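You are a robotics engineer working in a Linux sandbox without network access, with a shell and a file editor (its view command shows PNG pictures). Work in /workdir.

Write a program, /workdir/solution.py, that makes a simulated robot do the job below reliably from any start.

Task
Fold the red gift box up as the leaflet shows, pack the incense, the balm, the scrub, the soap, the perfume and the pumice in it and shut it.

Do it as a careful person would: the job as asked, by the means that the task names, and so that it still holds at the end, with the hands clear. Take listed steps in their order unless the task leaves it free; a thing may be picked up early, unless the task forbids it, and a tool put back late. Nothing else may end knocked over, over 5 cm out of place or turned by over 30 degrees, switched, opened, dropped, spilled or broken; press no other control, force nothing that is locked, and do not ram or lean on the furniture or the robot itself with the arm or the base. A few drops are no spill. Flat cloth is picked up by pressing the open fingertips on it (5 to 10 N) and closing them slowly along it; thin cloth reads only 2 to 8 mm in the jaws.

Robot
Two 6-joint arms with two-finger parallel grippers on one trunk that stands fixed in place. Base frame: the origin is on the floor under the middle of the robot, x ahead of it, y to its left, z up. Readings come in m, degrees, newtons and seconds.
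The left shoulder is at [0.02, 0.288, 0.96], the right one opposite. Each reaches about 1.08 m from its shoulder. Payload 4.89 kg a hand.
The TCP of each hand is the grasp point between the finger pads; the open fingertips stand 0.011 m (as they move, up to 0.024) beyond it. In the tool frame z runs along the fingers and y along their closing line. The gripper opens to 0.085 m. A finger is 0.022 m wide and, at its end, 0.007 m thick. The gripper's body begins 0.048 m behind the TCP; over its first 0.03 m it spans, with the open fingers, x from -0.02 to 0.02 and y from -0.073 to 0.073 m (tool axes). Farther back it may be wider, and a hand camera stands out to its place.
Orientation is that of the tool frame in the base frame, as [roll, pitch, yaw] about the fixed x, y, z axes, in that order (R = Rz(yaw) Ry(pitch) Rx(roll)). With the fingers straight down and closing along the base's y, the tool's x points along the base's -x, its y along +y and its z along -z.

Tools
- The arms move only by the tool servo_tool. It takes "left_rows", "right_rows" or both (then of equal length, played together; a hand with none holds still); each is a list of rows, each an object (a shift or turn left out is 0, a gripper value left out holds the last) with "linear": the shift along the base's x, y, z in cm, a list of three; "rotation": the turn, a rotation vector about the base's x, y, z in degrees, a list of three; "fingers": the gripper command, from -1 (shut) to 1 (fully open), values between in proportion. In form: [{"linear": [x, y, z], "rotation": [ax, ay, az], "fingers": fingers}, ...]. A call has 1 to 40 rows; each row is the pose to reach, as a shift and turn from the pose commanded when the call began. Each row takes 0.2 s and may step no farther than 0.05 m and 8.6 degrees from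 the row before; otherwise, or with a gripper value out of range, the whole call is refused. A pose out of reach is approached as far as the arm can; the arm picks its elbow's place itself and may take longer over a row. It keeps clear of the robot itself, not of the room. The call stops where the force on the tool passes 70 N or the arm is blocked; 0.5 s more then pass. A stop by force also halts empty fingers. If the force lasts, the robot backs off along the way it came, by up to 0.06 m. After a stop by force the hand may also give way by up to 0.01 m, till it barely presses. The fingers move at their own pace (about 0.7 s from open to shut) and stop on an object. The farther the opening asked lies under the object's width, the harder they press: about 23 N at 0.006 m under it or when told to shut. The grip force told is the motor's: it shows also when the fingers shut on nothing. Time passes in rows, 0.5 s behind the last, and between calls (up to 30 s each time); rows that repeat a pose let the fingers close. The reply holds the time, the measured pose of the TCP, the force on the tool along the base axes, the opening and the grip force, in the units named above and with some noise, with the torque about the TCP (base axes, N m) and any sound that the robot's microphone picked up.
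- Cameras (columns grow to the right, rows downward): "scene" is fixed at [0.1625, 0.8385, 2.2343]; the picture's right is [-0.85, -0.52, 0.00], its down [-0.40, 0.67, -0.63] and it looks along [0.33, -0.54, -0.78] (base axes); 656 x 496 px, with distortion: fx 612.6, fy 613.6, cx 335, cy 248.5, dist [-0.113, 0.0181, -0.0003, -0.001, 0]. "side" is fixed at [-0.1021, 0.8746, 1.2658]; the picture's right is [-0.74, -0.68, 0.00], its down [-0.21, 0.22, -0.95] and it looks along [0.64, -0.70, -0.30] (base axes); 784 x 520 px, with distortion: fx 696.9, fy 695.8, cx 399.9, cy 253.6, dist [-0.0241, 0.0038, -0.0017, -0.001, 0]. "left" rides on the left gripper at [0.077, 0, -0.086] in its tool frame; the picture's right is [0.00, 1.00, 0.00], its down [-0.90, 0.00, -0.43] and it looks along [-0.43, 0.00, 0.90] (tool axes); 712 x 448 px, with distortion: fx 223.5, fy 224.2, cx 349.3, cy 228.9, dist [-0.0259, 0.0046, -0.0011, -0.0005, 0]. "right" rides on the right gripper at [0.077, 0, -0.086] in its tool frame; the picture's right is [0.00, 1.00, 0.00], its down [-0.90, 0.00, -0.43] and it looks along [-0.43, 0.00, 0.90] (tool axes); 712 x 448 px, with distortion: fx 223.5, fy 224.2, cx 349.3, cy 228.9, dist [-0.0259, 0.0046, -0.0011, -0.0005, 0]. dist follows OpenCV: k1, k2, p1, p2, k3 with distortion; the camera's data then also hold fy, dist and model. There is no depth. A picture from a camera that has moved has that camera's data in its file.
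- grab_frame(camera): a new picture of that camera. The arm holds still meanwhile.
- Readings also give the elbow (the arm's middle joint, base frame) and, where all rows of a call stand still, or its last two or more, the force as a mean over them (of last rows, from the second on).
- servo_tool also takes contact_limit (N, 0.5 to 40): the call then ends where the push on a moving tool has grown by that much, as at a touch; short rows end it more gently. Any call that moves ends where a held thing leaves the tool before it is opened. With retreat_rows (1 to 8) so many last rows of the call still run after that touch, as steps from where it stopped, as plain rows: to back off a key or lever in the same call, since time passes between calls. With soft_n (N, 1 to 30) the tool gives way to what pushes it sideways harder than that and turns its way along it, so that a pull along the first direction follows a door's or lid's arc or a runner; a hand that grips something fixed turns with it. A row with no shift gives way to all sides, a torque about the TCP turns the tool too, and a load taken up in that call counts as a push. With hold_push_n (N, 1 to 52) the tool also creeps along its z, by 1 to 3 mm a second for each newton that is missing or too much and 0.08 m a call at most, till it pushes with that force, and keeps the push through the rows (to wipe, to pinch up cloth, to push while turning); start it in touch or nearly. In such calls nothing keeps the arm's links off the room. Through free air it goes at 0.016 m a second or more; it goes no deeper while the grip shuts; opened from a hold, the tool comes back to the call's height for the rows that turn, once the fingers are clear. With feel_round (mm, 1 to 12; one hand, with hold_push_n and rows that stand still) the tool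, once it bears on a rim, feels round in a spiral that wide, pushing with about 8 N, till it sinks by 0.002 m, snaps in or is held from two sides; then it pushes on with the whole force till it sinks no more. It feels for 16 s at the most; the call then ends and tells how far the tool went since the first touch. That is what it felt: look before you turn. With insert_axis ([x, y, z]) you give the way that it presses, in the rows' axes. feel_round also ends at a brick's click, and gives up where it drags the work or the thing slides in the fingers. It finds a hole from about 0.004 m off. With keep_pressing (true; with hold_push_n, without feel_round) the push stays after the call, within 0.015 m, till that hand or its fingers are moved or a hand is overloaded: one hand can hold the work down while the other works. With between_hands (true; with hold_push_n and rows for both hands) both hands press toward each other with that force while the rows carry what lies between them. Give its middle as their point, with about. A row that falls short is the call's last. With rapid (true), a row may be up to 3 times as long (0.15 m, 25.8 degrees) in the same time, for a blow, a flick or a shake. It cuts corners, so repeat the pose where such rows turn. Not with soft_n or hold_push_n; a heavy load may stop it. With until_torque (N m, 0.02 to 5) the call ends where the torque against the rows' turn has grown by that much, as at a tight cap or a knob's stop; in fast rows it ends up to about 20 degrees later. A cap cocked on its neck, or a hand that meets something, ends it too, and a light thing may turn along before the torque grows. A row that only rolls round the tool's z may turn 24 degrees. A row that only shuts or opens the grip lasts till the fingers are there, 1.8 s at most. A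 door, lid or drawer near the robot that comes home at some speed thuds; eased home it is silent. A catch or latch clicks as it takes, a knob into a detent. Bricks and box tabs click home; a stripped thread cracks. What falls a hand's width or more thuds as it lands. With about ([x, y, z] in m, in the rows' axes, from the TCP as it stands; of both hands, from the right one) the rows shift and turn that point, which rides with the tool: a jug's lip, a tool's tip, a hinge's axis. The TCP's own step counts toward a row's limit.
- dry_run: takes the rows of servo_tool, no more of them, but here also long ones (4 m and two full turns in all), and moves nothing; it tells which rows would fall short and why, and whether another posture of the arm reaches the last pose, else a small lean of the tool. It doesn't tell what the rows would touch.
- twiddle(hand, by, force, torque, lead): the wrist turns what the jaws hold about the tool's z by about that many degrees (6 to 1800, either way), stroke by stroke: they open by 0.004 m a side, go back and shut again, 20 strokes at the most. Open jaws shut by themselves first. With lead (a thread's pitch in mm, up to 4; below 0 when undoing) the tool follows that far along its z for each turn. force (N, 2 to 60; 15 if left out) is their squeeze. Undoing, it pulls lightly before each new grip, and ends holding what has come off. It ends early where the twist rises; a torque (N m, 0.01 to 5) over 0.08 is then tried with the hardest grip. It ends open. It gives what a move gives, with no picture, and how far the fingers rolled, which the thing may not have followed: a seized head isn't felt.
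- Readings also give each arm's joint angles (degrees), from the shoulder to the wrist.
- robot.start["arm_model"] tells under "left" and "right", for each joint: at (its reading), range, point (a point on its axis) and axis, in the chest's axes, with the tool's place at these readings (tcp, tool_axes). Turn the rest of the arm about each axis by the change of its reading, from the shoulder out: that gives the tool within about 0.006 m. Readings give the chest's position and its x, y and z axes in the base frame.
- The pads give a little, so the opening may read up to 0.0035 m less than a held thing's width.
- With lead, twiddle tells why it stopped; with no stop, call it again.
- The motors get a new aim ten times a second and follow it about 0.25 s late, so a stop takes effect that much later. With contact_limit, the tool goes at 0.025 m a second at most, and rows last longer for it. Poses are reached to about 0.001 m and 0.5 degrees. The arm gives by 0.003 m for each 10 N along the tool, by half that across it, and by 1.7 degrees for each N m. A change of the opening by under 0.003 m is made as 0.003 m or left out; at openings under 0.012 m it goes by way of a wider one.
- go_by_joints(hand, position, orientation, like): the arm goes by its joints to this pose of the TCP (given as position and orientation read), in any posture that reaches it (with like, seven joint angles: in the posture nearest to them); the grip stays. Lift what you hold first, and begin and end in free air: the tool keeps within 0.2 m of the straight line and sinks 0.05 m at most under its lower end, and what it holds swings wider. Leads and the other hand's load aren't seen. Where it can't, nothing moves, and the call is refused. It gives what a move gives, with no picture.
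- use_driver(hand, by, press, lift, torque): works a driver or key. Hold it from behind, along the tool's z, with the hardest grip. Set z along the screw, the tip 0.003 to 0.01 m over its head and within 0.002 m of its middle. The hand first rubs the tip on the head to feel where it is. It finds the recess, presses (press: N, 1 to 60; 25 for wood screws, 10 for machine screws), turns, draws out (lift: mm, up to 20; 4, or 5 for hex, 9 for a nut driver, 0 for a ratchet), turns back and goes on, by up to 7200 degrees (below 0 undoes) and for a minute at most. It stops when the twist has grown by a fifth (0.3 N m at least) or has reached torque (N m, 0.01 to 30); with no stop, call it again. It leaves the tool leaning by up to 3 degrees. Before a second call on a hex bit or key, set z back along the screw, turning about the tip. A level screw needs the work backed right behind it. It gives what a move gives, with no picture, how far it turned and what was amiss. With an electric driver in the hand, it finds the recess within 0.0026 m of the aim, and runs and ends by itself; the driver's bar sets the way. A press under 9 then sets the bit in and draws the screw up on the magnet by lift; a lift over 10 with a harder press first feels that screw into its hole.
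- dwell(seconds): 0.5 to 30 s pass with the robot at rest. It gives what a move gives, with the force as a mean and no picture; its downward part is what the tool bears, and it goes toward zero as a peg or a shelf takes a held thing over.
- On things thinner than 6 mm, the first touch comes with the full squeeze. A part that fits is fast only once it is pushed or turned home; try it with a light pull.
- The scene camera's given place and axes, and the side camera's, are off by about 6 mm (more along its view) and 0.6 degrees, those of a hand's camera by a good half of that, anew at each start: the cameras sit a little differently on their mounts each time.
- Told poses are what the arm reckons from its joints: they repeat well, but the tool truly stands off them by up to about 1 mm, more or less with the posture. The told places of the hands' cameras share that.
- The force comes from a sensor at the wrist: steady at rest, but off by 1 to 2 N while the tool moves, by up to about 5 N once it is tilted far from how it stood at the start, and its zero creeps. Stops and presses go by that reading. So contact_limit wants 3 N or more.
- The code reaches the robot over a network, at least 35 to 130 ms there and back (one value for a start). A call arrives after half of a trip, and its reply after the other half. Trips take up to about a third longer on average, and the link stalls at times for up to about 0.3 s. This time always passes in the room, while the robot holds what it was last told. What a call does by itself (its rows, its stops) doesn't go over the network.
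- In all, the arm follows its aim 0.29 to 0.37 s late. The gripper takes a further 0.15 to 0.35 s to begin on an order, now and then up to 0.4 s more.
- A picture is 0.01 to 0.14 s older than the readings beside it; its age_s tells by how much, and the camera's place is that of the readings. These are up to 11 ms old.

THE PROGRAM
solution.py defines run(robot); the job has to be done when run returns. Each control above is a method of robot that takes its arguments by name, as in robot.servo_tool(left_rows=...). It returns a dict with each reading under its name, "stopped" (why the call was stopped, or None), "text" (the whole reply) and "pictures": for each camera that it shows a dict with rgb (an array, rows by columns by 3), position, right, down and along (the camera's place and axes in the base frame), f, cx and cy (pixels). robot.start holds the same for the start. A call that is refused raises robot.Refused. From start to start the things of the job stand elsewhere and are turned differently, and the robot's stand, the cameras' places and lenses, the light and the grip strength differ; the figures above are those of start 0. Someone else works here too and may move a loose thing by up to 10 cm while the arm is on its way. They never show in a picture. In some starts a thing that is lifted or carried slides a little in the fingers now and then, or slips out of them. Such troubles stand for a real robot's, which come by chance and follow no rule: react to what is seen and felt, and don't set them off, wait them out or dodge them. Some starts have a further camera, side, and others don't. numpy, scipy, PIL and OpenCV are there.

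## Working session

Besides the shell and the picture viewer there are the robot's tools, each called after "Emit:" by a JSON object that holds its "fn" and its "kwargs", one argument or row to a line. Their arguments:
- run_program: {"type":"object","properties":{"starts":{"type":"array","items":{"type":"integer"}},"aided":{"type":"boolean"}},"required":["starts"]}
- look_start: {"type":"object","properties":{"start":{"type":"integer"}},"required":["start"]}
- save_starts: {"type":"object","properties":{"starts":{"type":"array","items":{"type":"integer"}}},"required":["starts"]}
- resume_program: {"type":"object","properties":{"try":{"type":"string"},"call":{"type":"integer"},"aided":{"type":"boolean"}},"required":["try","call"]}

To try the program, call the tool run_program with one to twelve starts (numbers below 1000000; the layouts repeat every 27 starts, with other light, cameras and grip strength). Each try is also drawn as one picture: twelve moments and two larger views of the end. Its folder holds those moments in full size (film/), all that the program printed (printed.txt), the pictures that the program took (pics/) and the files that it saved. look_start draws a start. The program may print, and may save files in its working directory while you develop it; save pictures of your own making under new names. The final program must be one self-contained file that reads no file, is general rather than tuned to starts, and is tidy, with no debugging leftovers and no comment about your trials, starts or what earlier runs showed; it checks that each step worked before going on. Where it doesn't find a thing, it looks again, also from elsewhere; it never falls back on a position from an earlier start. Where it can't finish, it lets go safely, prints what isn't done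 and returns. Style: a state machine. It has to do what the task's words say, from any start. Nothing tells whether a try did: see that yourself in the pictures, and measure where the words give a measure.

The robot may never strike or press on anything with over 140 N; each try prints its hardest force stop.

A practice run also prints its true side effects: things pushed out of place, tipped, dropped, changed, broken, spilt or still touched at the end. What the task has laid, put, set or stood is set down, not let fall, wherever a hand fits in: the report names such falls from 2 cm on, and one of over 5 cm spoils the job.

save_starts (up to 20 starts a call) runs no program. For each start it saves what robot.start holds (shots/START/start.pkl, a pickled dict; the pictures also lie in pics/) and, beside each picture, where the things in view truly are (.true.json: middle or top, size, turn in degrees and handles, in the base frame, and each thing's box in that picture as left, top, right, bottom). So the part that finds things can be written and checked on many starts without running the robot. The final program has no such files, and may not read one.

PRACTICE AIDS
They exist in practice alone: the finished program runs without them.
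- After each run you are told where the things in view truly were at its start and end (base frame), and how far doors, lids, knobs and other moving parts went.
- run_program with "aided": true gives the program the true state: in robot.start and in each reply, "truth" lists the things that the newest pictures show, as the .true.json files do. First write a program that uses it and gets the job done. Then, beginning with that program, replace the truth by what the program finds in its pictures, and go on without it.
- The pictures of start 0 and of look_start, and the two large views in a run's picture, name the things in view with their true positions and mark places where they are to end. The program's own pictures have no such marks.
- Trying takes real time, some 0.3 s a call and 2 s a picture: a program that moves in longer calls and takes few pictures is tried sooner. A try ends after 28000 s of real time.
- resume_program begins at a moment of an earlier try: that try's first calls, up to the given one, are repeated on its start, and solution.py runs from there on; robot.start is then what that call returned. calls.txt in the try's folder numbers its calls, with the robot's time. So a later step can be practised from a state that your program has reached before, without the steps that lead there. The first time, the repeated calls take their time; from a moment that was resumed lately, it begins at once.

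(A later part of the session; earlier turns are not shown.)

```bash
cd /workdir && cat src/a_geom.py src/b_arms.py src/c_model.py src/e_scene.py
```

```text
import itertools
import re
from collections import Counter, namedtuple

import cv2
import numpy as np
from scipy.optimize import least_squares
from scipy.spatial import cKDTree
from scipy.spatial.transform import Rotation

HANDS = ("left", "right")
UP = np.array([0.0, 0.0, 1.0])
AHEAD = np.array([1.0, 0.0, 0.0])
HALF_FINGER, PAD = 0.011, 0.007  # half a finger's width, and its thickness
Pose = namedtuple("Pose", "p R w")  # TCP position, tool axes as columns, opening


class Trouble(Exception):
    """A step did not work."""


class Astray(Trouble):
    """The box doesn't lie where it can be worked on."""


def unit(v):
    v = np.asarray(v, float)
    return v / np.linalg.norm(v)


def turn(axis, degrees):
    return Rotation.from_rotvec(unit(axis) * np.radians(degrees)).as_matrix()


def cs(degrees):
    return np.cos(np.radians(degrees)), np.sin(np.radians(degrees))


def tool_axes(fingers, camera):
    """Tool orientation from where the fingers point and the side that the camera is on."""
    z = unit(fingers)
    x = unit(camera - z * (camera @ z))
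    return np.column_stack([x, np.cross(z, x), z])


def tip_reach(opening):
    """How far the fingertips stand beyond the TCP; they swing forward as they close."""
    return np.sqrt(0.0575 ** 2 - (opening / 2 - 0.0057) ** 2) - 0.033


def tips_at(point, R, opening):
    """The pose that puts the middle between the two fingertips' ends at a point."""
    return Pose(point - R[:, 2] * tip_reach(opening), R, opening)


def tips_of(pose):
    return pose.p + pose.R[:, 2] * tip_reach(pose.w)


def shifted(pose, by):
    return pose._replace(p=pose.p + by)


def at_height(pose, z):
    return pose._replace(p=np.append(pose.p[:2], z))


def steps(a, b, size):
    """Values after a, up to and including b, at most `size` apart."""
    return np.linspace(a, b, int(np.ceil(abs(b - a) / size - 1e-9)) + 1)[1:]


class Chain:
    """One arm's kinematics, from the robot's own arm model."""

    def __init__(self, model, chest):
        self.used = [i for i, axis in enumerate(model["axis"]) if any(axis)]
        self.angles, self.limits, self.axes = (np.array(model[key])[self.used] for key in ("at", "range", "axis"))
        self.points = np.array(model["point"])[self.used] + chest
        self.tcp, self.tool = np.array(model["tcp"]) + chest, np.array(model["tool_axes"]).T

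    def forward(self, joints):
        R, shift, points, axes = np.eye(3), np.zeros(3), [], []
        for point, axis, change in zip(self.points, self.axes, joints - self.angles):
            points.append(R @ point + shift)
            axes.append(R @ axis)
            joint = turn(axis, change)
            shift, R = shift + R @ (point - joint @ point), R @ joint
        return R @ self.tcp + shift, R @ self.tool, np.array(points), np.array(axes)

    def solve(self, pose):
        """Joint angles for a pose, or None where it is out of reach or near a joint's limit."""
        joints = self.angles.copy()
        for _ in range(40):
            p, R, points, axes = self.forward(joints)
            error = np.r_[pose.p - p, 0.3 * Rotation.from_matrix(pose.R @ R.T).as_rotvec()]
            if np.linalg.norm(error) < 2e-4:
                joints[5] = (joints[5] + 180) % 360 - 180
                inside = (joints > self.limits[:, 0] + 4) & (joints < self.limits[:, 1] - 4)
                return joints if inside.all() else None
            J = np.vstack([np.cross(axes, p - points).T, 0.3 * axes.T])
            change = np.degrees(J.T @ np.linalg.solve(J @ J.T + 1e-4 * np.eye(6), error))
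            joints += change * min(1, 25 / np.abs(change[:5]).max())
        return None


class Arms:
    """Plays paths of absolute poses and keeps track of what each hand was last told."""

    def __init__(self, robot):
        self.robot = robot
        self.last = robot.start
        self.aim = {hand: self.measured(hand) for hand in HANDS}
        self.pressing, self.carrying, self.clicks = {}, False, 0
        self.chain = {hand: Chain(robot.start["arm_model"][hand], robot.start["chest position"]) for hand in HANDS}

    def measured(self, hand):
        R = Rotation.from_euler("xyz", self.last[hand + "_orientation"], degrees=True).as_matrix()
        return Pose(np.array(self.last[hand + "_position"]), R, self.last[hand + "_opening"])

    def force(self, hand):
        return np.array(self.last.get(hand + "_mean force") or self.last[hand + "_ft_force"])

    def sync(self, hand):
        """Go on from where the hand really is."""
        self.aim[hand] = self.measured(hand)._replace(w=self.aim[hand].w)

    def reaches(self, hand, pose, ends=(-np.inf, np.inf)):
        """Whether the arm gets to a pose with its elbow bent and its forearm between two y."""
        joints = self.chain[hand].solve(pose)
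        return joints is not None and joints[2] > 14 and ends[0] < self.chain[hand].forward(joints)[2][3, 1] < ends[1]

    def forearm(self, hand, pose):
        """Points along the arm from its elbow to its wrist, at a pose within reach."""
        chain = self.chain[hand]
        points = chain.forward(chain.solve(pose))[2]
        return np.linspace(points[2:-1], points[3:], 12).reshape(-1, 3)

    def drawn_in(self, hand, pose):
        """A pose on the way, moved toward the shoulder as far as the arm needs."""
        inward = unit((self.chain[hand].points[0] - pose.p) * (1, 1, 0))
        nearer = (shifted(pose, by * inward) for by in np.arange(0, 0.2, 0.02))
        return next((trial for trial in nearer if self.reaches(hand, trial)), pose)

    def halfway(self, hand, goal):
        """An orientation on the way to a pose that keeps the wrist within its range."""
        chain = self.chain[hand]
        joints = chain.solve(goal)
        if joints is None:
            raise Trouble("the %s hand can't reach %s" % (hand, goal.p.round(3)))
        return chain.forward((joints + np.array(self.last[hand + "_joint angles"])[chain.used]) / 2)[1]

    def rows_through(self, hand, poses, step=0.04, swing=8.0):
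        rows, a = [], self.aim[hand]
        for b in poses:
            spin = Rotation.from_matrix(b.R @ a.R.T).as_rotvec()
            n = max(np.linalg.norm(b.p - a.p) / step, np.degrees(np.linalg.norm(spin)) / swing, 1)
            for t in steps(0, 1, 1 / n):
                rows.append(Pose(a.p + t * (b.p - a.p), Rotation.from_rotvec(t * spin).as_matrix() @ a.R, b.w))
            a = b
        return rows

    def _call(self, chunk, options):
        rows = {}
        for hand, poses in chunk.items():
            origin = self.aim[hand]
            rows[hand + "_rows"] = [{
                "linear": (100 * (pose.p - origin.p)).tolist(),
                "rotation": Rotation.from_matrix(pose.R @ origin.R.T).as_rotvec(degrees=True).tolist(),
                "fingers": float(np.clip(pose.w / 0.0425 - 1, -1, 1))} for pose in poses]
        self.last = self.robot.servo_tool(**rows, **options)
        self.clicks += len(re.findall(r"\bclick\b", self.last["text"]))
        for hand, poses in chunk.items():
            self.aim[hand] = poses[-1]
        return self.last["stopped"]

    def play(self, paths, **options):
        """Play rows for one or both hands. Returns why it stopped early, or None."""
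        length = max(len(rows) for rows in paths.values())
        paths = {hand: rows + rows[-1:] * (length - len(rows)) for hand, rows in paths.items()}
        while length:
            count = min(length, 40)
            for hand, rows in paths.items():
                turned = [Rotation.from_matrix(pose.R @ self.aim[hand].R.T).magnitude() for pose in rows[:count]]
                count = next((i for i, angle in enumerate(turned) if angle > 2.9), count)
            stop = self._call({hand: rows[:count] for hand, rows in paths.items()}, options)
            if stop:
                for hand in paths:
                    self.sync(hand)
                self.press_again([hand for hand in self.pressing if hand not in paths])
                if self.carrying or "left the tool" not in stop:
                    return stop
                count = min(int(re.search(r"row (\d+)", stop).group(1)), count)
                paths = {hand: self.rows_through(hand, rows[count - 1:]) for hand, rows in paths.items()}
                return self.play(paths, **options)
            for hand in paths:
                give = 0.012 + np.linalg.norm(self.force(hand)) / 1200
                if np.linalg.norm(self.measured(hand).p - self.aim[hand].p) > give:
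                    self.sync(hand)
                    return "the %s hand fell short" % hand
            paths = {hand: rows[count:] for hand, rows in paths.items()}
            length -= count
        return None

    def press_again(self, hands):
        """A stop of one hand makes the other give way too."""
        for hand in hands:
            self.sync(hand)
            self._call({hand: self.rows_through(hand, [self.pressing[hand]], step=0.005)}, {})

    def lean_on(self, hand, way, force, stiffness, reach):
        """Step along a direction until the hand pushes with a force. Returns how far it went to the first touch."""
        free, gone, push = self.force(hand), 0.0, 0.0
        while push < 0.85 * force:
            if gone > reach + force / stiffness:
                raise Trouble("the %s hand felt nothing to push on" % hand)
            step = (force - push) / stiffness
            self.move(hand, shifted(self.aim[hand], way * step), step=0.004, rest=3)
            gone, push = gone + step, (free - self.force(hand)) @ way
        return gone - push / stiffness

    def move_both(self, paths, step=0.04, swing=8.0, rest=0, **options):
        """Move hands through lists of poses; `rest` rows at the end stand still and give a mean force."""
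        rows = {hand: self.rows_through(hand, poses, step, swing) for hand, poses in paths.items()}
        stop = self.play({hand: poses + poses[-1:] * rest for hand, poses in rows.items()}, **options)
        if stop:
            raise Trouble(stop)

    def move(self, hand, *poses, **options):
        self.move_both({hand: poses}, **options)

    def arrive(self, hand, *poses, **options):
        """Move through free air and come to rest."""
        self.move(hand, *poses, rest=3, **options)
        self.sync(hand)

    def way_over(self, hand, pose, z):
        """Poses that lead up to a level, across and down to a pose."""
        a, b = (q if q.p[2] >= z else self.drawn_in(hand, at_height(q, z)) for q in (self.aim[hand], pose))
        return [a, self.drawn_in(hand, Pose((a.p + b.p) / 2, self.halfway(hand, pose), b.w)), b, pose]

    def grip(self, hand, opening):
        self.move(hand, self.aim[hand]._replace(w=opening))

    def touch(self, hand, by, limit=4.0, step=0.003):
        """Feel along a shift until something is touched; tells whether it was."""
        stop = self.play({hand: self.rows_through(hand, [shifted(self.aim[hand], by)], step)}, contact_limit=limit)
        if stop and "left the tool" in stop:
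            raise Trouble(stop)
        return stop is not None


# The blank, in metres. u runs from the floor panel's middle toward the robot, v toward the lid.
CARD = 0.003
FLOOR_U, FLOOR_V, EAR_V, LID_V, FLAP_V, WING_U = 0.1015, 0.0815, 0.0783, 0.1305, 0.2835, 0.097
WALL, WALL_TOP, INNER_WALL, WING, FLAP = 0.049, 0.007, 0.046, 0.04, 0.0405
TAB_U = (0.039, 0.0725)
ON_FLOOR, ON_LID = {"floor": 0, "back wall": 32}, {"floor": 30, "back wall": 0}  # how the empty box can rest once its back wall is creased
Panel = namedtuple("Panel", "parent hinge out outline")


def blank_panels():
    """Each panel's parent, a point on its crease, the way it lies from there, and its convex outline.

    The floor and the back wall have no parent: both turn against the table, about the crease between them."""
    def panel(parent, hinge, out, *outline):
        return Panel(parent, np.r_[hinge, CARD / 2], np.r_[out, 0.0], np.array(outline))

    def strip(parent, start, end, half, end_half=None):
        far = end_half or half
        return panel(parent, (0, start), (0, np.sign(end - start)), (-half, start), (half, start), (far, end), (-far, end))

    ridge, rim = -FLOOR_V - WALL - WALL_TOP, FLOOR_U + WALL
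    panels = {"floor": strip(None, FLOOR_V, -FLOOR_V, FLOOR_U),
              "front wall": strip("floor", -FLOOR_V, -FLOOR_V - WALL, FLOOR_U),
              "wall top": strip("front wall", -FLOOR_V - WALL, ridge, 0.0985),
              "inner wall": strip("wall top", ridge, ridge - INNER_WALL, 0.0985, 0.096),
              "back wall": strip(None, FLOOR_V, LID_V, FLOOR_U),
              "lid": strip("back wall", LID_V, FLAP_V, WING_U),
              "flap": strip("lid", FLAP_V, FLAP_V + FLAP, 0.0915, 0.0795)}
    for name, s in (("near", 1), ("far", -1)):
        def mirrored(parent, hinge, out, *outline):
            return panel(parent, *(np.multiply(point, (s, 1)) for point in (hinge, out) + outline))
        panels[name + " side"] = mirrored("floor", (FLOOR_U, 0), (1, 0), (FLOOR_U, -EAR_V), (rim, -EAR_V), (rim, EAR_V), (FLOOR_U, EAR_V))
        for end, t, tip in (("front", -1, 0.1369), ("back", 1, 0.1349)):
            outline = (0.104, EAR_V), (0.1485, EAR_V), (0.1485, tip - 0.016), (0.1385, tip), (0.104, tip)
            panels["%s %s ear" % (name, end)] = mirrored(name + " side", (0, t * EAR_V), (0, t), *[(u, t * v) for u, v in outline])
        outline = (WING_U, 0.1365), (0.111, 0.1445), (0.125, 0.159), (WING_U + WING, 0.182), (WING_U + WING, 0.2613), (WING_U, 0.2765)
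        panels[name + " wing"] = mirrored("lid", (WING_U, 0), (1, 0), *outline)
        outline = (TAB_U[0], 0), (TAB_U[1], 0), (TAB_U[1], 0.003), (TAB_U[0], 0.003)
        panels[name + " tab"] = mirrored("inner wall", (0, 0), (0, -1), *[(u, ridge - INNER_WALL - v) for u, v in outline])
    return panels


def blank_edges(spacing=0.007):
    """Points along the edges of both faces of each panel: the panel's index, the point, its face's and its rim's normal."""
    edges = []
    for index, (name, panel) in enumerate(PANELS.items()):
        for a, b in zip(panel.outline, np.roll(panel.outline, 1, axis=0)):
            rim = unit(np.cross(np.r_[b - a, 0], UP))
            rim *= np.sign(rim[:2] @ (a - panel.outline.mean(axis=0)))
            count = int(np.linalg.norm(b - a) / spacing)
            for point in np.linspace(a, b, count + 2)[1:-1]:
                if name != "inner wall" or not TAB_U[0] - 0.002 < abs(point[0]) < TAB_U[1] + 0.002:
                    edges += [(index, np.r_[point, z], face, rim) for z, face in ((0, -UP), (CARD, UP))]
    return [np.array(column) for column in zip(*edges)]


PANELS = blank_panels()
EDGE_PANEL, EDGE_POINT, EDGE_FACE, EDGE_RIM = blank_edges()


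class Box:
    """Where the box lies and how far each crease is bent, in degrees."""

    def __init__(self, origin, heading, angles=None):
        self.origin, self.heading = np.array(origin, float), (heading + 180) % 360 - 180
        self.angles = dict.fromkeys(PANELS, 0.0) if angles is None else dict(angles)
        self.V = np.array([*cs(heading), 0.0])
        self.U = np.cross(self.V, UP) * np.sign(-self.V[1])
        self.axes = np.column_stack([self.U, self.V, UP])

    def at(self, u, v, z=0.0):
        return self.origin + self.axes @ [u, v, z]

    def local(self, point):
        return (point - self.origin) @ self.axes

    def changed(self, changes):
        """A copy with amounts added to "x", "y", "z", "heading" or a panel's angle."""
        angles = {name: angle + changes.get(name, 0) for name, angle in self.angles.items()}
        return Box(self.origin + [changes.get(key, 0) for key in "xyz"], self.heading + changes.get("heading", 0), angles)

    def bent(self, angles):
        """A copy with some panels at other angles."""
        return Box(self.origin, self.heading, {**self.angles, **angles})

    def placements(self):
        """Each panel's turn and shift from the flat blank into the room."""
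        placed = {None: (self.axes, self.origin)}
        for name, panel in PANELS.items():
            R, shift = placed[panel.parent]
            if self.angles[name]:
                bend = turn(np.cross(panel.out, UP), self.angles[name])
                R, shift = R @ bend, shift + R @ (panel.hinge - bend @ panel.hinge)
            placed[name] = R, shift
        return [np.array(column) for column in zip(*(placed[name] for name in PANELS))]

    def edges(self):
        turns, shifts = self.placements()
        return np.einsum("nij,nj->ni", turns[EDGE_PANEL], EDGE_POINT) + shifts[EDGE_PANEL]

    def tray(self):
        """The corners of the space over the floor panel that the items fill."""
        return np.array([self.at(u, v, z) for u in (-0.098, 0.098) for v in (-0.072, 0.075) for z in (CARD, 0.025)])

    def corners(self):
        """The corners of both faces, panel by panel."""
        return [np.array([(u, v, z) for u, v in panel.outline for z in (0, CARD)]) @ R.T + shift
                for panel, R, shift in zip(PANELS.values(), *self.placements())]


OVERVIEWS = ((0.72, 0.30, 0.42, 10), (0.80, 0.19, 0.36, 10), (0.84, 0.34, 0.34, 0), (0.74, 0.24, 0.44, 20))  # x, |y|, height, lean


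def overview_pose(hand, number, table):
    """One of the poses from which a hand's camera sees its half of the table."""
    x, y, height, lean = OVERVIEWS[number % len(OVERVIEWS)]
    c, s = cs(lean)
    return Pose(np.array([x, y if hand == "left" else -y, table + height]), tool_axes(-UP * c + AHEAD * s, -AHEAD), 0.0)


class Scene:
    """What the cameras have shown: the table, the box, the items and whatever else stands about."""

    def __init__(self, robot, arms):
        self.robot, self.arms = robot, arms
        self.mounts = {camera: np.zeros(6) for camera in HANDS + ("scene",)}
        self.table = self.box = self.clutter = None
        self.items, self.locked = {}, ()
        self.calibrated = self.rocks = self.folded = False

    def view(self, camera):
        picture = self.robot.grab_frame(camera=camera)["pictures"][camera]
        return View(camera, picture, self.arms.measured(camera).w if camera in HANDS else 0.0, self.mounts)

    def track(self, views, doubted=(), least=30):
        """Find the box again, and the angles of panels that may be anywhere. Returns how far the box has moved."""
        def with_angles(box):
            ranges = [np.arange(0, 97 if "wall" in name else 111, 6 * len(doubted)) - box.angles[name] for name in doubted]
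            trials = [box.changed(dict(zip(doubted, changes))) for changes in itertools.product(*ranges)]
            best = climb(max(trials, key=lambda trial: overlap(trial, views)), views, dict.fromkeys(doubted, 6), 2)
            if overlap(best, views) > overlap(box, views) + 40:
                box = best
            bent = {name: 4 if name in doubted else 0.5 for name, angle in box.angles.items() if angle > 5 and name not in self.locked}
            return fit_outline(box, views, {"x": 0.01, "y": 0.01, "heading": 2, **bent}, reaches=reaches)

        reaches = (12, 6, 3, 2) if self.calibrated else (12, 8, 6)
        postures = [self.box.bent(rest) for rest in (ON_FLOOR, ON_LID)] if self.rocks else [self.box]
        pairs = [(posture, climb(posture, views, {"x": 0.02, "y": 0.02, "heading": 5}, 3)) for posture in postures]
        before, moved = max(pairs, key=lambda pair: overlap(pair[1], views))
        box, agreeing = max(with_angles(before), with_angles(moved), key=lambda trial: trial[1])
        if agreeing < least:
            raise Trouble("the box's outline is not where the red is")
        self.box = Box(box.origin, box.heading, {**before.angles, **{name: box.angles[name] for name in doubted}})
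        return max(np.linalg.norm(box.at(0, v) - before.at(0, v)) for v in (-FLOOR_V, FLAP_V))

    def level(self, point):
        """The height that an item at this place stands on."""
        u, v, _ = self.box.local(point)
        return self.table.z + CARD * (abs(u) < FLOOR_U and abs(v) < FLOOR_V)

    def search(self, name, colours, low, high):
        """The best match for an item between two corners, where no other item is known to lie."""
        others = [other.p for other in self.items.values() if other.name != name]
        item = find_item(name, colours, low, high, self.level(np.r_[np.add(low, high) / 2, 0]), others)
        return item._replace(p=np.append(item.p[:2], self.level(item.p)))

    def find_items(self, views, names):
        """Look for items all over the table, the most striking colours first, and note what else stands there."""
        table = self.table
        colours = [Colours(view, table, self.box) for view in views]
        for name in names:
            self.items.pop(name, None)
        for name in sorted(names, key=GREYS.__contains__):
            item = self.search(name, colours, *table.corners())
            if item.score < 0.3:
                raise Trouble("the %s is not in sight" % name)
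            self.items[name] = item
        grid = Grid(*table.corners(), 0.005)
        free = sum(np.nan_to_num(seen.plan(seen.masks["bare"] & ~seen.dark, grid, table.z)) for seen in colours if seen.view.camera in HANDS)
        taken = np.uint8(free < 0.5)
        for item in self.items.values():
            taken[np.linalg.norm(grid.xy - item.p[:2], axis=2) < 0.036] = 0
        self.clutter = grid.xy[cv2.morphologyEx(taken, cv2.MORPH_OPEN, np.ones((5, 5))) > 0]

    def sight(self, hand, name):
        """Find an item again with the camera of the hand that hovers over it; None if it isn't there."""
        item, colours = self.items[name], Colours(self.view(hand), self.table, self.box)
        for reach, least in ((0.03, 0.55), (0.13, 0.45)):
            found = self.search(name, [colours], item.p[:2] - reach, item.p[:2] + reach)
            if found.score > least:
                self.items[name] = found
                return found
        return None

    def strays(self, views):
        """The items that are plainly seen outside the box."""
        colours = [Colours(view, self.table, self.box) for view in views]
        found = [self.search(name, colours, *self.table.corners()) for name in KINDS]
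        return [item.name for item in found if item.score > 0.55 and not is_inside(self.box, item, 0.02)]

    def obstacles(self, without, box):
        """Points on everything but one item that a hand could run into."""
        edges = box.edges()
        points = [edges[edges[:, 2] > self.table.z + 0.006]]
        points += [item_rim(item) for item in self.items.values() if item.name != without]
        points += [np.c_[self.clutter, np.full(len(self.clutter), self.table.z + z)] for z in (0.015, 0.04, 0.07)]
        return np.vstack(points)


def item_rim(item):
    """Points round the top of an item."""
    kind, (c, s) = KINDS[item.name], cs(np.arange(0, 360, 7.5))
    rim = np.c_[c, s] if is_tin(item.name) else np.clip(np.sqrt(2) * np.c_[c, s], -1, 1)
    return item.p + np.c_[rim * (kind.length / 2, kind.width / 2), np.full(len(c), kind.height)] @ turn(UP, item.yaw).T
```

```bash
cd /workdir && cat src/f_fold.py
```

```text
CRADLE = 0.034  # the opening with which the fingers straddle the crease between lid and flap
TUCK = ((24, 75), (23, 92), (22, 108), (21, 122), (18, 125), (15, 122), (12, 116))  # degrees ajar, and the flap's bend with all give


class Flap:
    """A panel that is swung up about its crease by the sides of the fingers."""

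    def __init__(self, hinge, out, length, along, camera, opening=0.05):
        self.hinge, self.out, self.length, self.along, self.camera = hinge, out, length, along, camera
        self.opening = opening

    def contact(self, angle, press, depth, lean=0.0):
        """Where a fingertip's leading corner goes: (outward, up) from the crease."""
        c, s = cs(angle)
        edge = np.array([self.length * c + CARD / 2 * s, self.length * s - CARD / 2 * c])
        c, s = cs(max(90 - lean, angle))
        return edge - depth * np.array([c, s]) + press * np.array([-s, c])

    def pose(self, first, second, lean=0.0):
        """The pose that puts the two fingers at their contacts."""
        half = self.along * (self.opening + PAD) / 2
        a = self.hinge + half + self.out * first[0] + UP * first[1]
        b = self.hinge - half + self.out * second[0] + UP * second[1]
        c, s = cs(lean)
        across = unit(np.cross(b - a, UP * c + self.out * s))
        across *= np.sign(across @ self.out)
        down = np.cross(across, unit(b - a))
        R = tool_axes(down * -np.sign(down[2]), across * np.sign(self.camera @ self.out))
        return tips_at((a + b) / 2 + across * HALF_FINGER, R, self.opening)

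    def both(self, angle, press, depth, lean=0.0):
        point = self.contact(angle, press, depth, lean)
        return self.pose(point, point, lean)


class Folder:
    """The hands' work on the card. `front` is the hand at the front wall's end of the blank, `back` that at the lid's."""

    def __init__(self, arms, scene):
        self.arms, self.scene = arms, scene

    box = property(lambda self: self.scene.box)
    front = property(lambda self: "left" if self.box.V[1] < 0 else "right")
    back = property(lambda self: "right" if self.box.V[1] < 0 else "left")

    def safe_level(self):
        return max(self.box.edges()[:, 2].max() + 0.055, self.box.origin[2] + 0.12)

    def over(self, hand, pose):
        self.arms.arrive(hand, *self.arms.way_over(hand, pose, self.safe_level()))

    def views_from(self, poses):
        self.arms.move_both({hand: self.arms.way_over(hand, pose, self.safe_level()) for hand, pose in poses.items()}, rest=3)
        for hand in poses:
            self.arms.sync(hand)
        return [self.scene.view(hand) for hand in poses]

    def lookout(self, hand, spin=0.0, u=0.0, z=0.17):
        """A pose from which a hand's camera sees its end of the box."""
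        box, sv = self.box, 1 if hand == self.back else -1
        v, z = (-0.01, 0.26) if self.scene.rocks and hand == self.front else (0.065 + 0.205 * sv, z)
        z = max(z, self.safe_level() - box.origin[2] + 0.015 * sv)
        c, s = cs(spin)
        return Pose(box.at(u, v, z), tool_axes(-UP, sv * box.V * c + box.U * s), 0.0)

    def press(self, hand, force, stiffness):
        if not self.arms.touch(hand, -0.018 * UP):
            raise Trouble("the %s hand found nothing to press on" % hand)
        self.arms.lean_on(hand, -UP, force, stiffness, 0.006)
        self.arms.pressing[hand] = self.arms.aim[hand]

    def pin(self, hand, u, v, toward=0.0, lean=26.0):
        """A pose just over the flat card, with shut fingers that lean away from the other hand."""
        box, (c, s), (tc, ts) = self.box, cs(lean), cs(toward)
        along = box.V * (1 if hand == self.back else -1)
        away = along * tc + box.U * ts
        R = tool_axes(-UP * c - away * s, box.U * tc - along * ts)
        return tips_at(box.at(u, v, CARD + 0.008) + (UP * s - away * c) * PAD, R, 0.0)

    def hold(self, hand, u, v, force=25, **leaning):
        """Pin the card to the table."""
        self.over(hand, self.pin(hand, u, v, **leaning))
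        self.press(hand, force, 2100)
        self.confirm(hand)

    def with_lid(self, pose):
        """Poses that take a fingertip round the back wall's crease, from the table to above the raised lid."""
        arm, axis = tips_of(pose) - self.box.at(0, FLOOR_V, CARD / 2), np.cross(self.box.V, UP)
        return [shifted(pose, turn(axis, angle) @ arm - arm) for angle in range(0, 53, 4)]

    def hold_lid(self, u, v, **leaning):
        """Rock the box back onto its lid and pin that to the table."""
        path = self.with_lid(self.pin(self.front, u, v, **leaning))[::-1]
        self.over(self.front, path[0])
        self.box.angles.update(ON_LID)
        self.arms.move(self.front, *path, rest=2)
        self.press(self.front, 25, 2100)
        self.confirm(self.front)

    def free_lid(self):
        """Let go of the lid so that, if it rises, it does so slowly and with the other hand out of its way."""
        self.box.angles.update(ON_FLOOR)
        self.over(self.back, self.lookout(self.back))
        self.arms.pressing.clear()
        self.arms.arrive(self.front, *self.with_lid(self.arms.aim[self.front]))

    def lower_tray(self):
        """Rock the box forward onto its floor, with the lid between one hand above it and one below its near edge."""
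        box, arms = self.box, self.arms
        self.over(self.front, self.pin(self.front, -0.02, 0.18))
        self.slip_under(self.back, Flap(box.at(0, 0.25, -0.002), box.U, WING_U - 0.002, box.V, box.U, 0.0), 36, 0.026)
        above, below = self.with_lid(arms.aim[self.front]), self.with_lid(arms.aim[self.back])[:7]
        box.angles.update(ON_FLOOR)
        arms.move_both({self.front: above, self.back: below})
        arms.arrive(self.back, shifted(below[-1], 0.03 * box.U))

    def confirm(self, holder):
        """With the box held, the free hand's camera tells exactly where it lies."""
        hand = self.front if holder == self.back else self.back
        if self.scene.track([self.scene.view(hand)], least=12) > 0.012:
            raise Trouble("the box has moved")

    def let_go(self, hand):
        self.arms.pressing.pop(hand, None)
        self.arms.arrive(hand, shifted(self.arms.aim[hand], 0.03 * UP), step=0.015)

    def feel_table(self):
        """The table's height, by a touch on the floor panel."""
        arms, box, hand = self.arms, self.box, self.back
        c, s = cs(12)
        self.over(hand, tips_at(box.at(0.03, 0.03, 0.035), tool_axes(-UP * c + AHEAD * s, -AHEAD), 0.0))
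        if not arms.touch(hand, -0.06 * UP):
            raise Trouble("the table was not felt")
        arms.lean_on(hand, -UP, 5, 3000, 0.006)
        z = tips_of(arms.measured(hand))[2] - 0.7 * HALF_FINGER * s - CARD
        self.let_go(hand)
        return z

    def drag(self, goal):
        """Slide the box toward a place with fingertips pressed on it. They slip a little, so they go farther."""
        box, arms, table = self.box, self.arms, self.scene.table
        spots = {self.front: [(u, v) for v in (-0.11, -0.06, -0.02) for u in (0, 0.035, 0.07) if v > -0.03 or box.angles["front wall"] < 5],
                 self.back: [(u, v) for v in (0.24, 0.20) for u in (0, -0.035, 0.035)]}
        for hand in spots:
            poses = [tips_at(box.at(u, v, CARD + 0.008), tool_axes(-UP, box.U), 0.0) for u, v in spots[hand]]
            poses = [pose for pose in poses if pose.p[0] > table.edge + 0.015 and arms.reaches(hand, pose, table.ends)]
            if not poses:
                raise Trouble("the %s hand can't reach the box" % hand)
            self.over(hand, poses[0])
            self.press(hand, 9, 3300)
        arms.pressing.clear()
        self.slide(spots, 1.2 * (goal.origin - box.origin), 1.3 * (goal.heading - box.heading))
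        arms.move_both({hand: [shifted(arms.aim[hand], z * UP) for z in (0.005, 0.02, 0.05)] for hand in spots})
        self.scene.box = goal

    def tow(self, goal):
        """Slide the locked tray to a place by its double front wall."""
        box, arms, hand = self.box, self.arms, self.front
        tilt, hinge = turn(np.cross(UP, box.V), box.angles["floor"]), box.at(0, FLOOR_V, CARD / 2)
        wall, rise = hinge + tilt @ (box.at(0, WALL_TOP / 2 - FLOOR_V, 0.036) - hinge), tilt @ UP
        pose = tips_at(wall, tool_axes(-rise, box.U), 0.035)
        self.over(hand, shifted(pose, 0.025 * rise))
        if arms.touch(hand, -0.025 * rise):
            raise Trouble("a finger came down on the front wall")
        arms.grip(hand, 0.0)
        arms.move(hand, arms.aim[hand], rest=1)
        if not 0.006 < arms.measured(hand).w < 0.013:
            raise Trouble("the front wall is not between the fingers")
        self.slide([hand], goal.origin - box.origin, goal.heading - box.heading)
        arms.grip(hand, pose.w)
        arms.arrive(hand, shifted(arms.aim[hand], 0.05 * rise))
        self.scene.box = goal

    def slide(self, hands, shift, spin):
        """Move hands as one, by a shift and a turn about the box's middle."""
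        def carried(pose, t):
            R = turn(UP, t * spin)
            return Pose(middle + t * shift + R @ (pose.p - middle), R @ pose.R, pose.w)

        middle, way = self.box.origin, np.linalg.norm(shift) + 0.25 * abs(np.radians(spin))
        self.arms.move_both({hand: [carried(self.arms.aim[hand], t) for t in steps(0, 1, 0.012 / max(way, 0.024))] for hand in hands}, rest=1)

    def lift_flat(self, hand, flap, press):
        """Lift a flap off the table: one finger raises its edge by friction, the other slips below it. Returns its angle."""
        arms = self.arms
        above = flap.pose(flap.contact(0, -0.007, -0.006), flap.contact(0, -0.013, -0.006))
        self.over(hand, above)
        arms.move(hand, shifted(above, -0.0055 * UP), rest=3)
        lower = 0.0005 - arms.lean_on(hand, -UP, 5, 3300, 0.005)
        if lower > 0.002:
            raise Trouble("the %s hand came down on something" % hand)
        beside = shifted(above, (lower - 0.0057) * UP)
        arms.move(hand, beside, shifted(beside, -0.005 * flap.out), rest=3)
        outward = 0.002 - arms.lean_on(hand, -flap.out, 8, 3300, 0.010)
        flap.hinge = flap.hinge + UP * lower + flap.out * outward
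        lift = np.degrees(0.0062 / flap.length)

        def edge(angle, by):
            return flap.contact(angle, by, 0)

        arms.move(hand, *[flap.pose(edge(angle, press), edge(0, press - 0.006)) for angle in np.array([0, 0, 1, 2, 3]) * lift / 3], rest=2)
        path = [flap.pose(edge(lift, press), edge(0, by)) for by in steps(press - 0.006, press, 0.002)]
        path += [flap.pose(edge(lift, by), edge(0, press)) for by in steps(press, press - 0.006, 0.002)]
        for angle in steps(lift, 4 * lift, lift / 2):
            lag = 0.006 * (4 - angle / lift) / 3
            path.append(flap.pose(flap.contact(angle, press - lag, 0.006 - lag), flap.contact(angle, press, 0.006)))
        arms.move(hand, *path, rest=2)
        return 4 * lift

    def swing(self, hand, flap, start, goal, press, depth=0.006, lean=(0, 0, 0)):
        """Push a flap round to an angle, and follow it as it springs back."""
        def pose(angle, press):
            return flap.both(angle, press, np.interp(angle, [60, 100], [depth, 0.010]), np.interp(angle, [0, 100, 160], lean))

        size = np.degrees(0.005 / flap.length)
        self.arms.move(hand, *[pose(angle, np.interp(angle, [30, 60], [press, 0.002])) for angle in steps(start, goal, size)], rest=2)
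        path = [pose(angle, 0) for angle in steps(goal, springs_back(goal) - 6, 2 * size)]
        self.arms.arrive(hand, *path, shifted(path[-1], 0.008 * flap.out + 0.015 * UP))

    def fold_flat(self, hand, flap, angle, goal, press):
        """Fold a flap that lies on the table, or stands at `angle` from an earlier fold."""
        if angle < 15:
            start = self.lift_flat(hand, flap, press)
        else:
            start = angle - 15
            self.over(hand, flap.both(start, -0.003, 0.006))
        self.swing(hand, flap, start, goal, press)

    def slip_under(self, hand, flap, lean, standoff):
        below = flap.both(0, 0, 0.012, lean)
        self.over(hand, shifted(below, standoff * flap.out))
        self.arms.move(hand, below, step=0.008)

    def fold_overhang(self, hand, flap, goal, lean=36, standoff=0.022):
        """Fold a flap that sticks out beyond the table's edge, from below."""
        self.slip_under(hand, flap, lean, standoff)
        self.swing(hand, flap, 0, goal, 0.001, 0.012, (lean, 20, 0))

    def fold_ear(self, hand, su, sv):
        """Shut fingers stand behind the ear and turn with it about its upright crease."""
        box, arms = self.box, self.arms
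        c, s = cs(8)
        axis, inward = UP * c + su * box.U * s, UP * s - su * box.U * c
        hinge = box.at(su * FLOOR_U, sv * EAR_V, 0.007)

        def pose(angle):
            c, s = cs(angle)
            ear, behind = sv * box.V * c + inward * s, sv * box.V * s - inward * c
            R = tool_axes(-axis, behind + 0.25 * sv * box.V * (angle < 5))
            return tips_at(hinge + 0.036 * ear + (HALF_FINGER + CARD / 2) * behind, R, 0.0)

        self.over(hand, shifted(pose(0), 0.044 * su * box.U))
        arms.move(hand, pose(0), step=0.008)
        arms.move(hand, *[pose(angle) for angle in steps(0, 170, 7.6)], rest=2)
        arms.move(hand, *[pose(angle) for angle in steps(170, 80, 7.6)])
        arms.arrive(hand, *[shifted(pose(80), 0.015 * sv * box.V + z * UP) for z in (0, 0.06)])

    def hold_side(self, hand):
        """Grip the far side upright, with the inner fingertip pressing on the floor panel."""
        box, arms = self.box, self.arms
        c, s = cs(25)
        R = turn(box.V, 2 * np.sign(np.cross(box.V, UP) @ box.U)) @ tool_axes(-UP * c - box.V * s, box.V)
        self.over(hand, tips_at(box.at(-FLOOR_U - 0.002, 0.02, CARD + 0.008 + HALF_FINGER * s), R, 0.055))
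        arms.arrive(hand, tips_at(box.at(-FLOOR_U + 0.0005, 0.02, CARD + 0.008 + HALF_FINGER * s), R, 0.0))
        if not 0.001 < arms.measured(hand).w < 0.006:
            raise Trouble("the side is not between the fingers")
        arms.lean_on(hand, -UP, 16, 2500, 0.006)
        arms.pressing[hand] = arms.aim[hand]
        self.confirm(hand)

    def roll_front(self, hand):
        """Stand the front wall up, roll the inner wall over the ears, and pinch the two together."""
        box, arms, opening = self.box, self.arms, 0.042
        wall = Flap(box.at(0.005, -FLOOR_V, CARD / 2), -box.V, WALL + WALL_TOP + INNER_WALL, box.U, -box.V, opening)
        top = Flap(wall.hinge + WALL * UP, -box.V, WALL_TOP + INNER_WALL, box.U, -box.V, opening)
        self.over(hand, wall.both(22, 0, 0.010))
        arms.move(hand, *[wall.both(angle, 0.001, 0.010) for angle in steps(22, 90, 4)], rest=2)
        arms.move(hand, *[top.both(angle, 0.002, 0.010) for angle in steps(90, 174, 5)], rest=2)
        start = arms.aim[hand]
        pivot = start.p + box.U * (opening + PAD) / 2 + 0.007 * box.V
        turns = [turn(np.cross(box.U, box.V), angle) for angle in steps(0, 90, 7.5)]
        arms.move(hand, *[Pose(pivot + R @ (start.p - pivot), R @ start.R, opening) for R in turns], rest=2)
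        u = box.local(arms.aim[hand].p)[0]
        for outside, z, w in ((0.006, 0.012, opening), (0.002, 0.014, 0.030), (0.002, 0.016, 0.020), (0.002, 0.018, 0.011),
                              (-0.0034, 0.019, 0.0), (-0.0034, 0.014, 0.0)):
            arms.move(hand, tips_at(box.at(u, w / 2 - FLOOR_V - outside, z), arms.aim[hand].R, w), step=0.004, rest=4)
        if not 0.006 < arms.measured(hand).w < 0.013:
            raise Trouble("the double wall is not between the fingers")

    def seat_tabs(self, hand, pincher):
        """Press the pinched wall down until its tabs are in the floor's slots."""
        box, arms = self.box, self.arms
        arms.pressing.pop(hand, None)
        arms.move(hand, shifted(arms.aim[hand], 0.006 * UP)._replace(w=0.03), rest=3)
        arms.arrive(hand, shifted(arms.aim[hand], 0.07 * UP))
        c, s = cs(25)
        ridge = tips_at(box.at(-0.075, -FLOOR_V + 0.007, 0.058), tool_axes(-UP * c - box.V * s, box.V), 0.0)
        arms.arrive(hand, shifted(ridge, 0.025 * UP), ridge)
        for _ in range(4):
            arms.lean_on(hand, -UP, 10, 2500, 0.008)
        for _ in range(3):
            arms.move(pincher, shifted(arms.aim[pincher], -0.004 * UP), rest=3)
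        arms.move(pincher, shifted(arms.aim[pincher], 0.012 * UP), rest=3)
        arms.grip(pincher, 0.02)
        arms.arrive(pincher, shifted(arms.aim[pincher], 0.08 * UP))
        arms.arrive(hand, shifted(arms.aim[hand], 0.05 * UP))

    def swing_lid(self, hand, holder):
        """Swing the back wall up and the lid over, while the other hand holds the box by its rim. The first stays on the lid."""
        box, arms, (c, s) = self.box, self.arms, cs(40)
        self.over(holder, tips_at(box.at(0.0, -FLOOR_V - 0.001, 0.060), tool_axes(-UP * c + box.V * s, -box.V), 0.0))
        self.press(holder, 20, 1800)
        wall = Flap(box.at(0, FLOOR_V, CARD / 2), box.V, FLAP_V - FLOOR_V, box.U, box.V, 0.0)
        lid = Flap(wall.hinge + WALL * UP, box.V, FLAP_V - LID_V, box.U, box.V, 0.0)
        start = np.clip(box.angles["back wall"] + box.angles["lid"] - 10, 5, 20)
        path = [wall.both(angle, 0, min(angle / 1000, 0.02), 25) for angle in np.r_[start, steps(start, 90, 4)]]
        self.over(hand, shifted(path[0], 0.03 * box.V))
        box.angles.update({"back wall": 55, "lid": 42})  # where they spring to if they are let go
        path += [lid.both(angle, 0, np.interp(angle, [110, 150], [0.02, 0.08]), 25) for angle in steps(90, 150, 3)]
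        arms.move(hand, *path, rest=2)
        arms.pressing.clear()
        arms.move(holder, shifted(arms.aim[holder], 0.015 * UP), shifted(arms.aim[holder], 0.02 * UP - 0.06 * box.V))

    def cradle(self, ajar, bent):
        """The pose with one fingertip on the lid and the other on its flap, for given angles of the two."""
        box, (c, s), (bc, bs) = self.box, cs(ajar), cs(bent)
        back, outer = box.V * c - UP * s, box.V * s + UP * c
        crease = box.at(0, FLOOR_V, CARD / 2 + WALL) - (FLAP_V - LID_V) * back
        on_flap = CARD / 2 * (outer * bc - back * bs) - 0.023 * (back * bc + outer * bs)
        drop = CARD / 2 - on_flap @ outer
        along = np.sqrt(CRADLE ** 2 - drop ** 2)
        return tips_at(crease + on_flap + (outer * drop + back * along) / 2, tool_axes(back * drop - outer * along, box.U), CRADLE)

    def tuck(self, hand, backer):
        """One hand backs the box, while the other bends the flap in, takes the lid down with it and presses it flush."""
        box, arms, (c, s) = self.box, self.arms, cs(25)
        self.over(hand, self.cradle(38, 50))
        arms.move(hand, *[self.cradle(ajar, 55) for ajar in steps(38, 25, 3)], rest=2)
        R = tool_axes(-UP * c - box.V * s, box.V)
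        behind = tips_at(box.at(0, FLOOR_V + CARD, 0.042) + HALF_FINGER * R[:, 0], R, 0.0)
        arms.move(backer, shifted(arms.aim[backer], 0.015 * UP), shifted(arms.aim[backer], 0.03 * UP + 0.07 * box.V))
        self.over(backer, shifted(behind, 0.02 * box.V))
        arms.move(backer, behind, step=0.005, rest=2)
        for angles in TUCK:
            arms.move(hand, self.cradle(*angles), step=0.003, rest=2, contact_limit=14)
        upright = tips_at(box.at(0, -0.044 - CRADLE / 2, 0.078), tool_axes(-UP, box.U), CRADLE)
        arms.move(hand, upright, swing=5, rest=2)
        arms.touch(hand, (WALL - 0.078) * UP, limit=12)
        if box.local(tips_of(arms.measured(hand)))[2] > WALL + CARD + 0.005:
            raise Trouble("the lid doesn't go down")
        arms.move(backer, shifted(arms.aim[backer], 0.02 * box.V), shifted(arms.aim[backer], 0.05 * box.V + 0.1 * UP))
        arms.arrive(hand, shifted(arms.aim[hand], 0.06 * UP), step=0.01)


def springs_back(angle):
    """About where a crease comes to rest after it was bent to an angle."""
    return 0.57 * (angle - 9)
```

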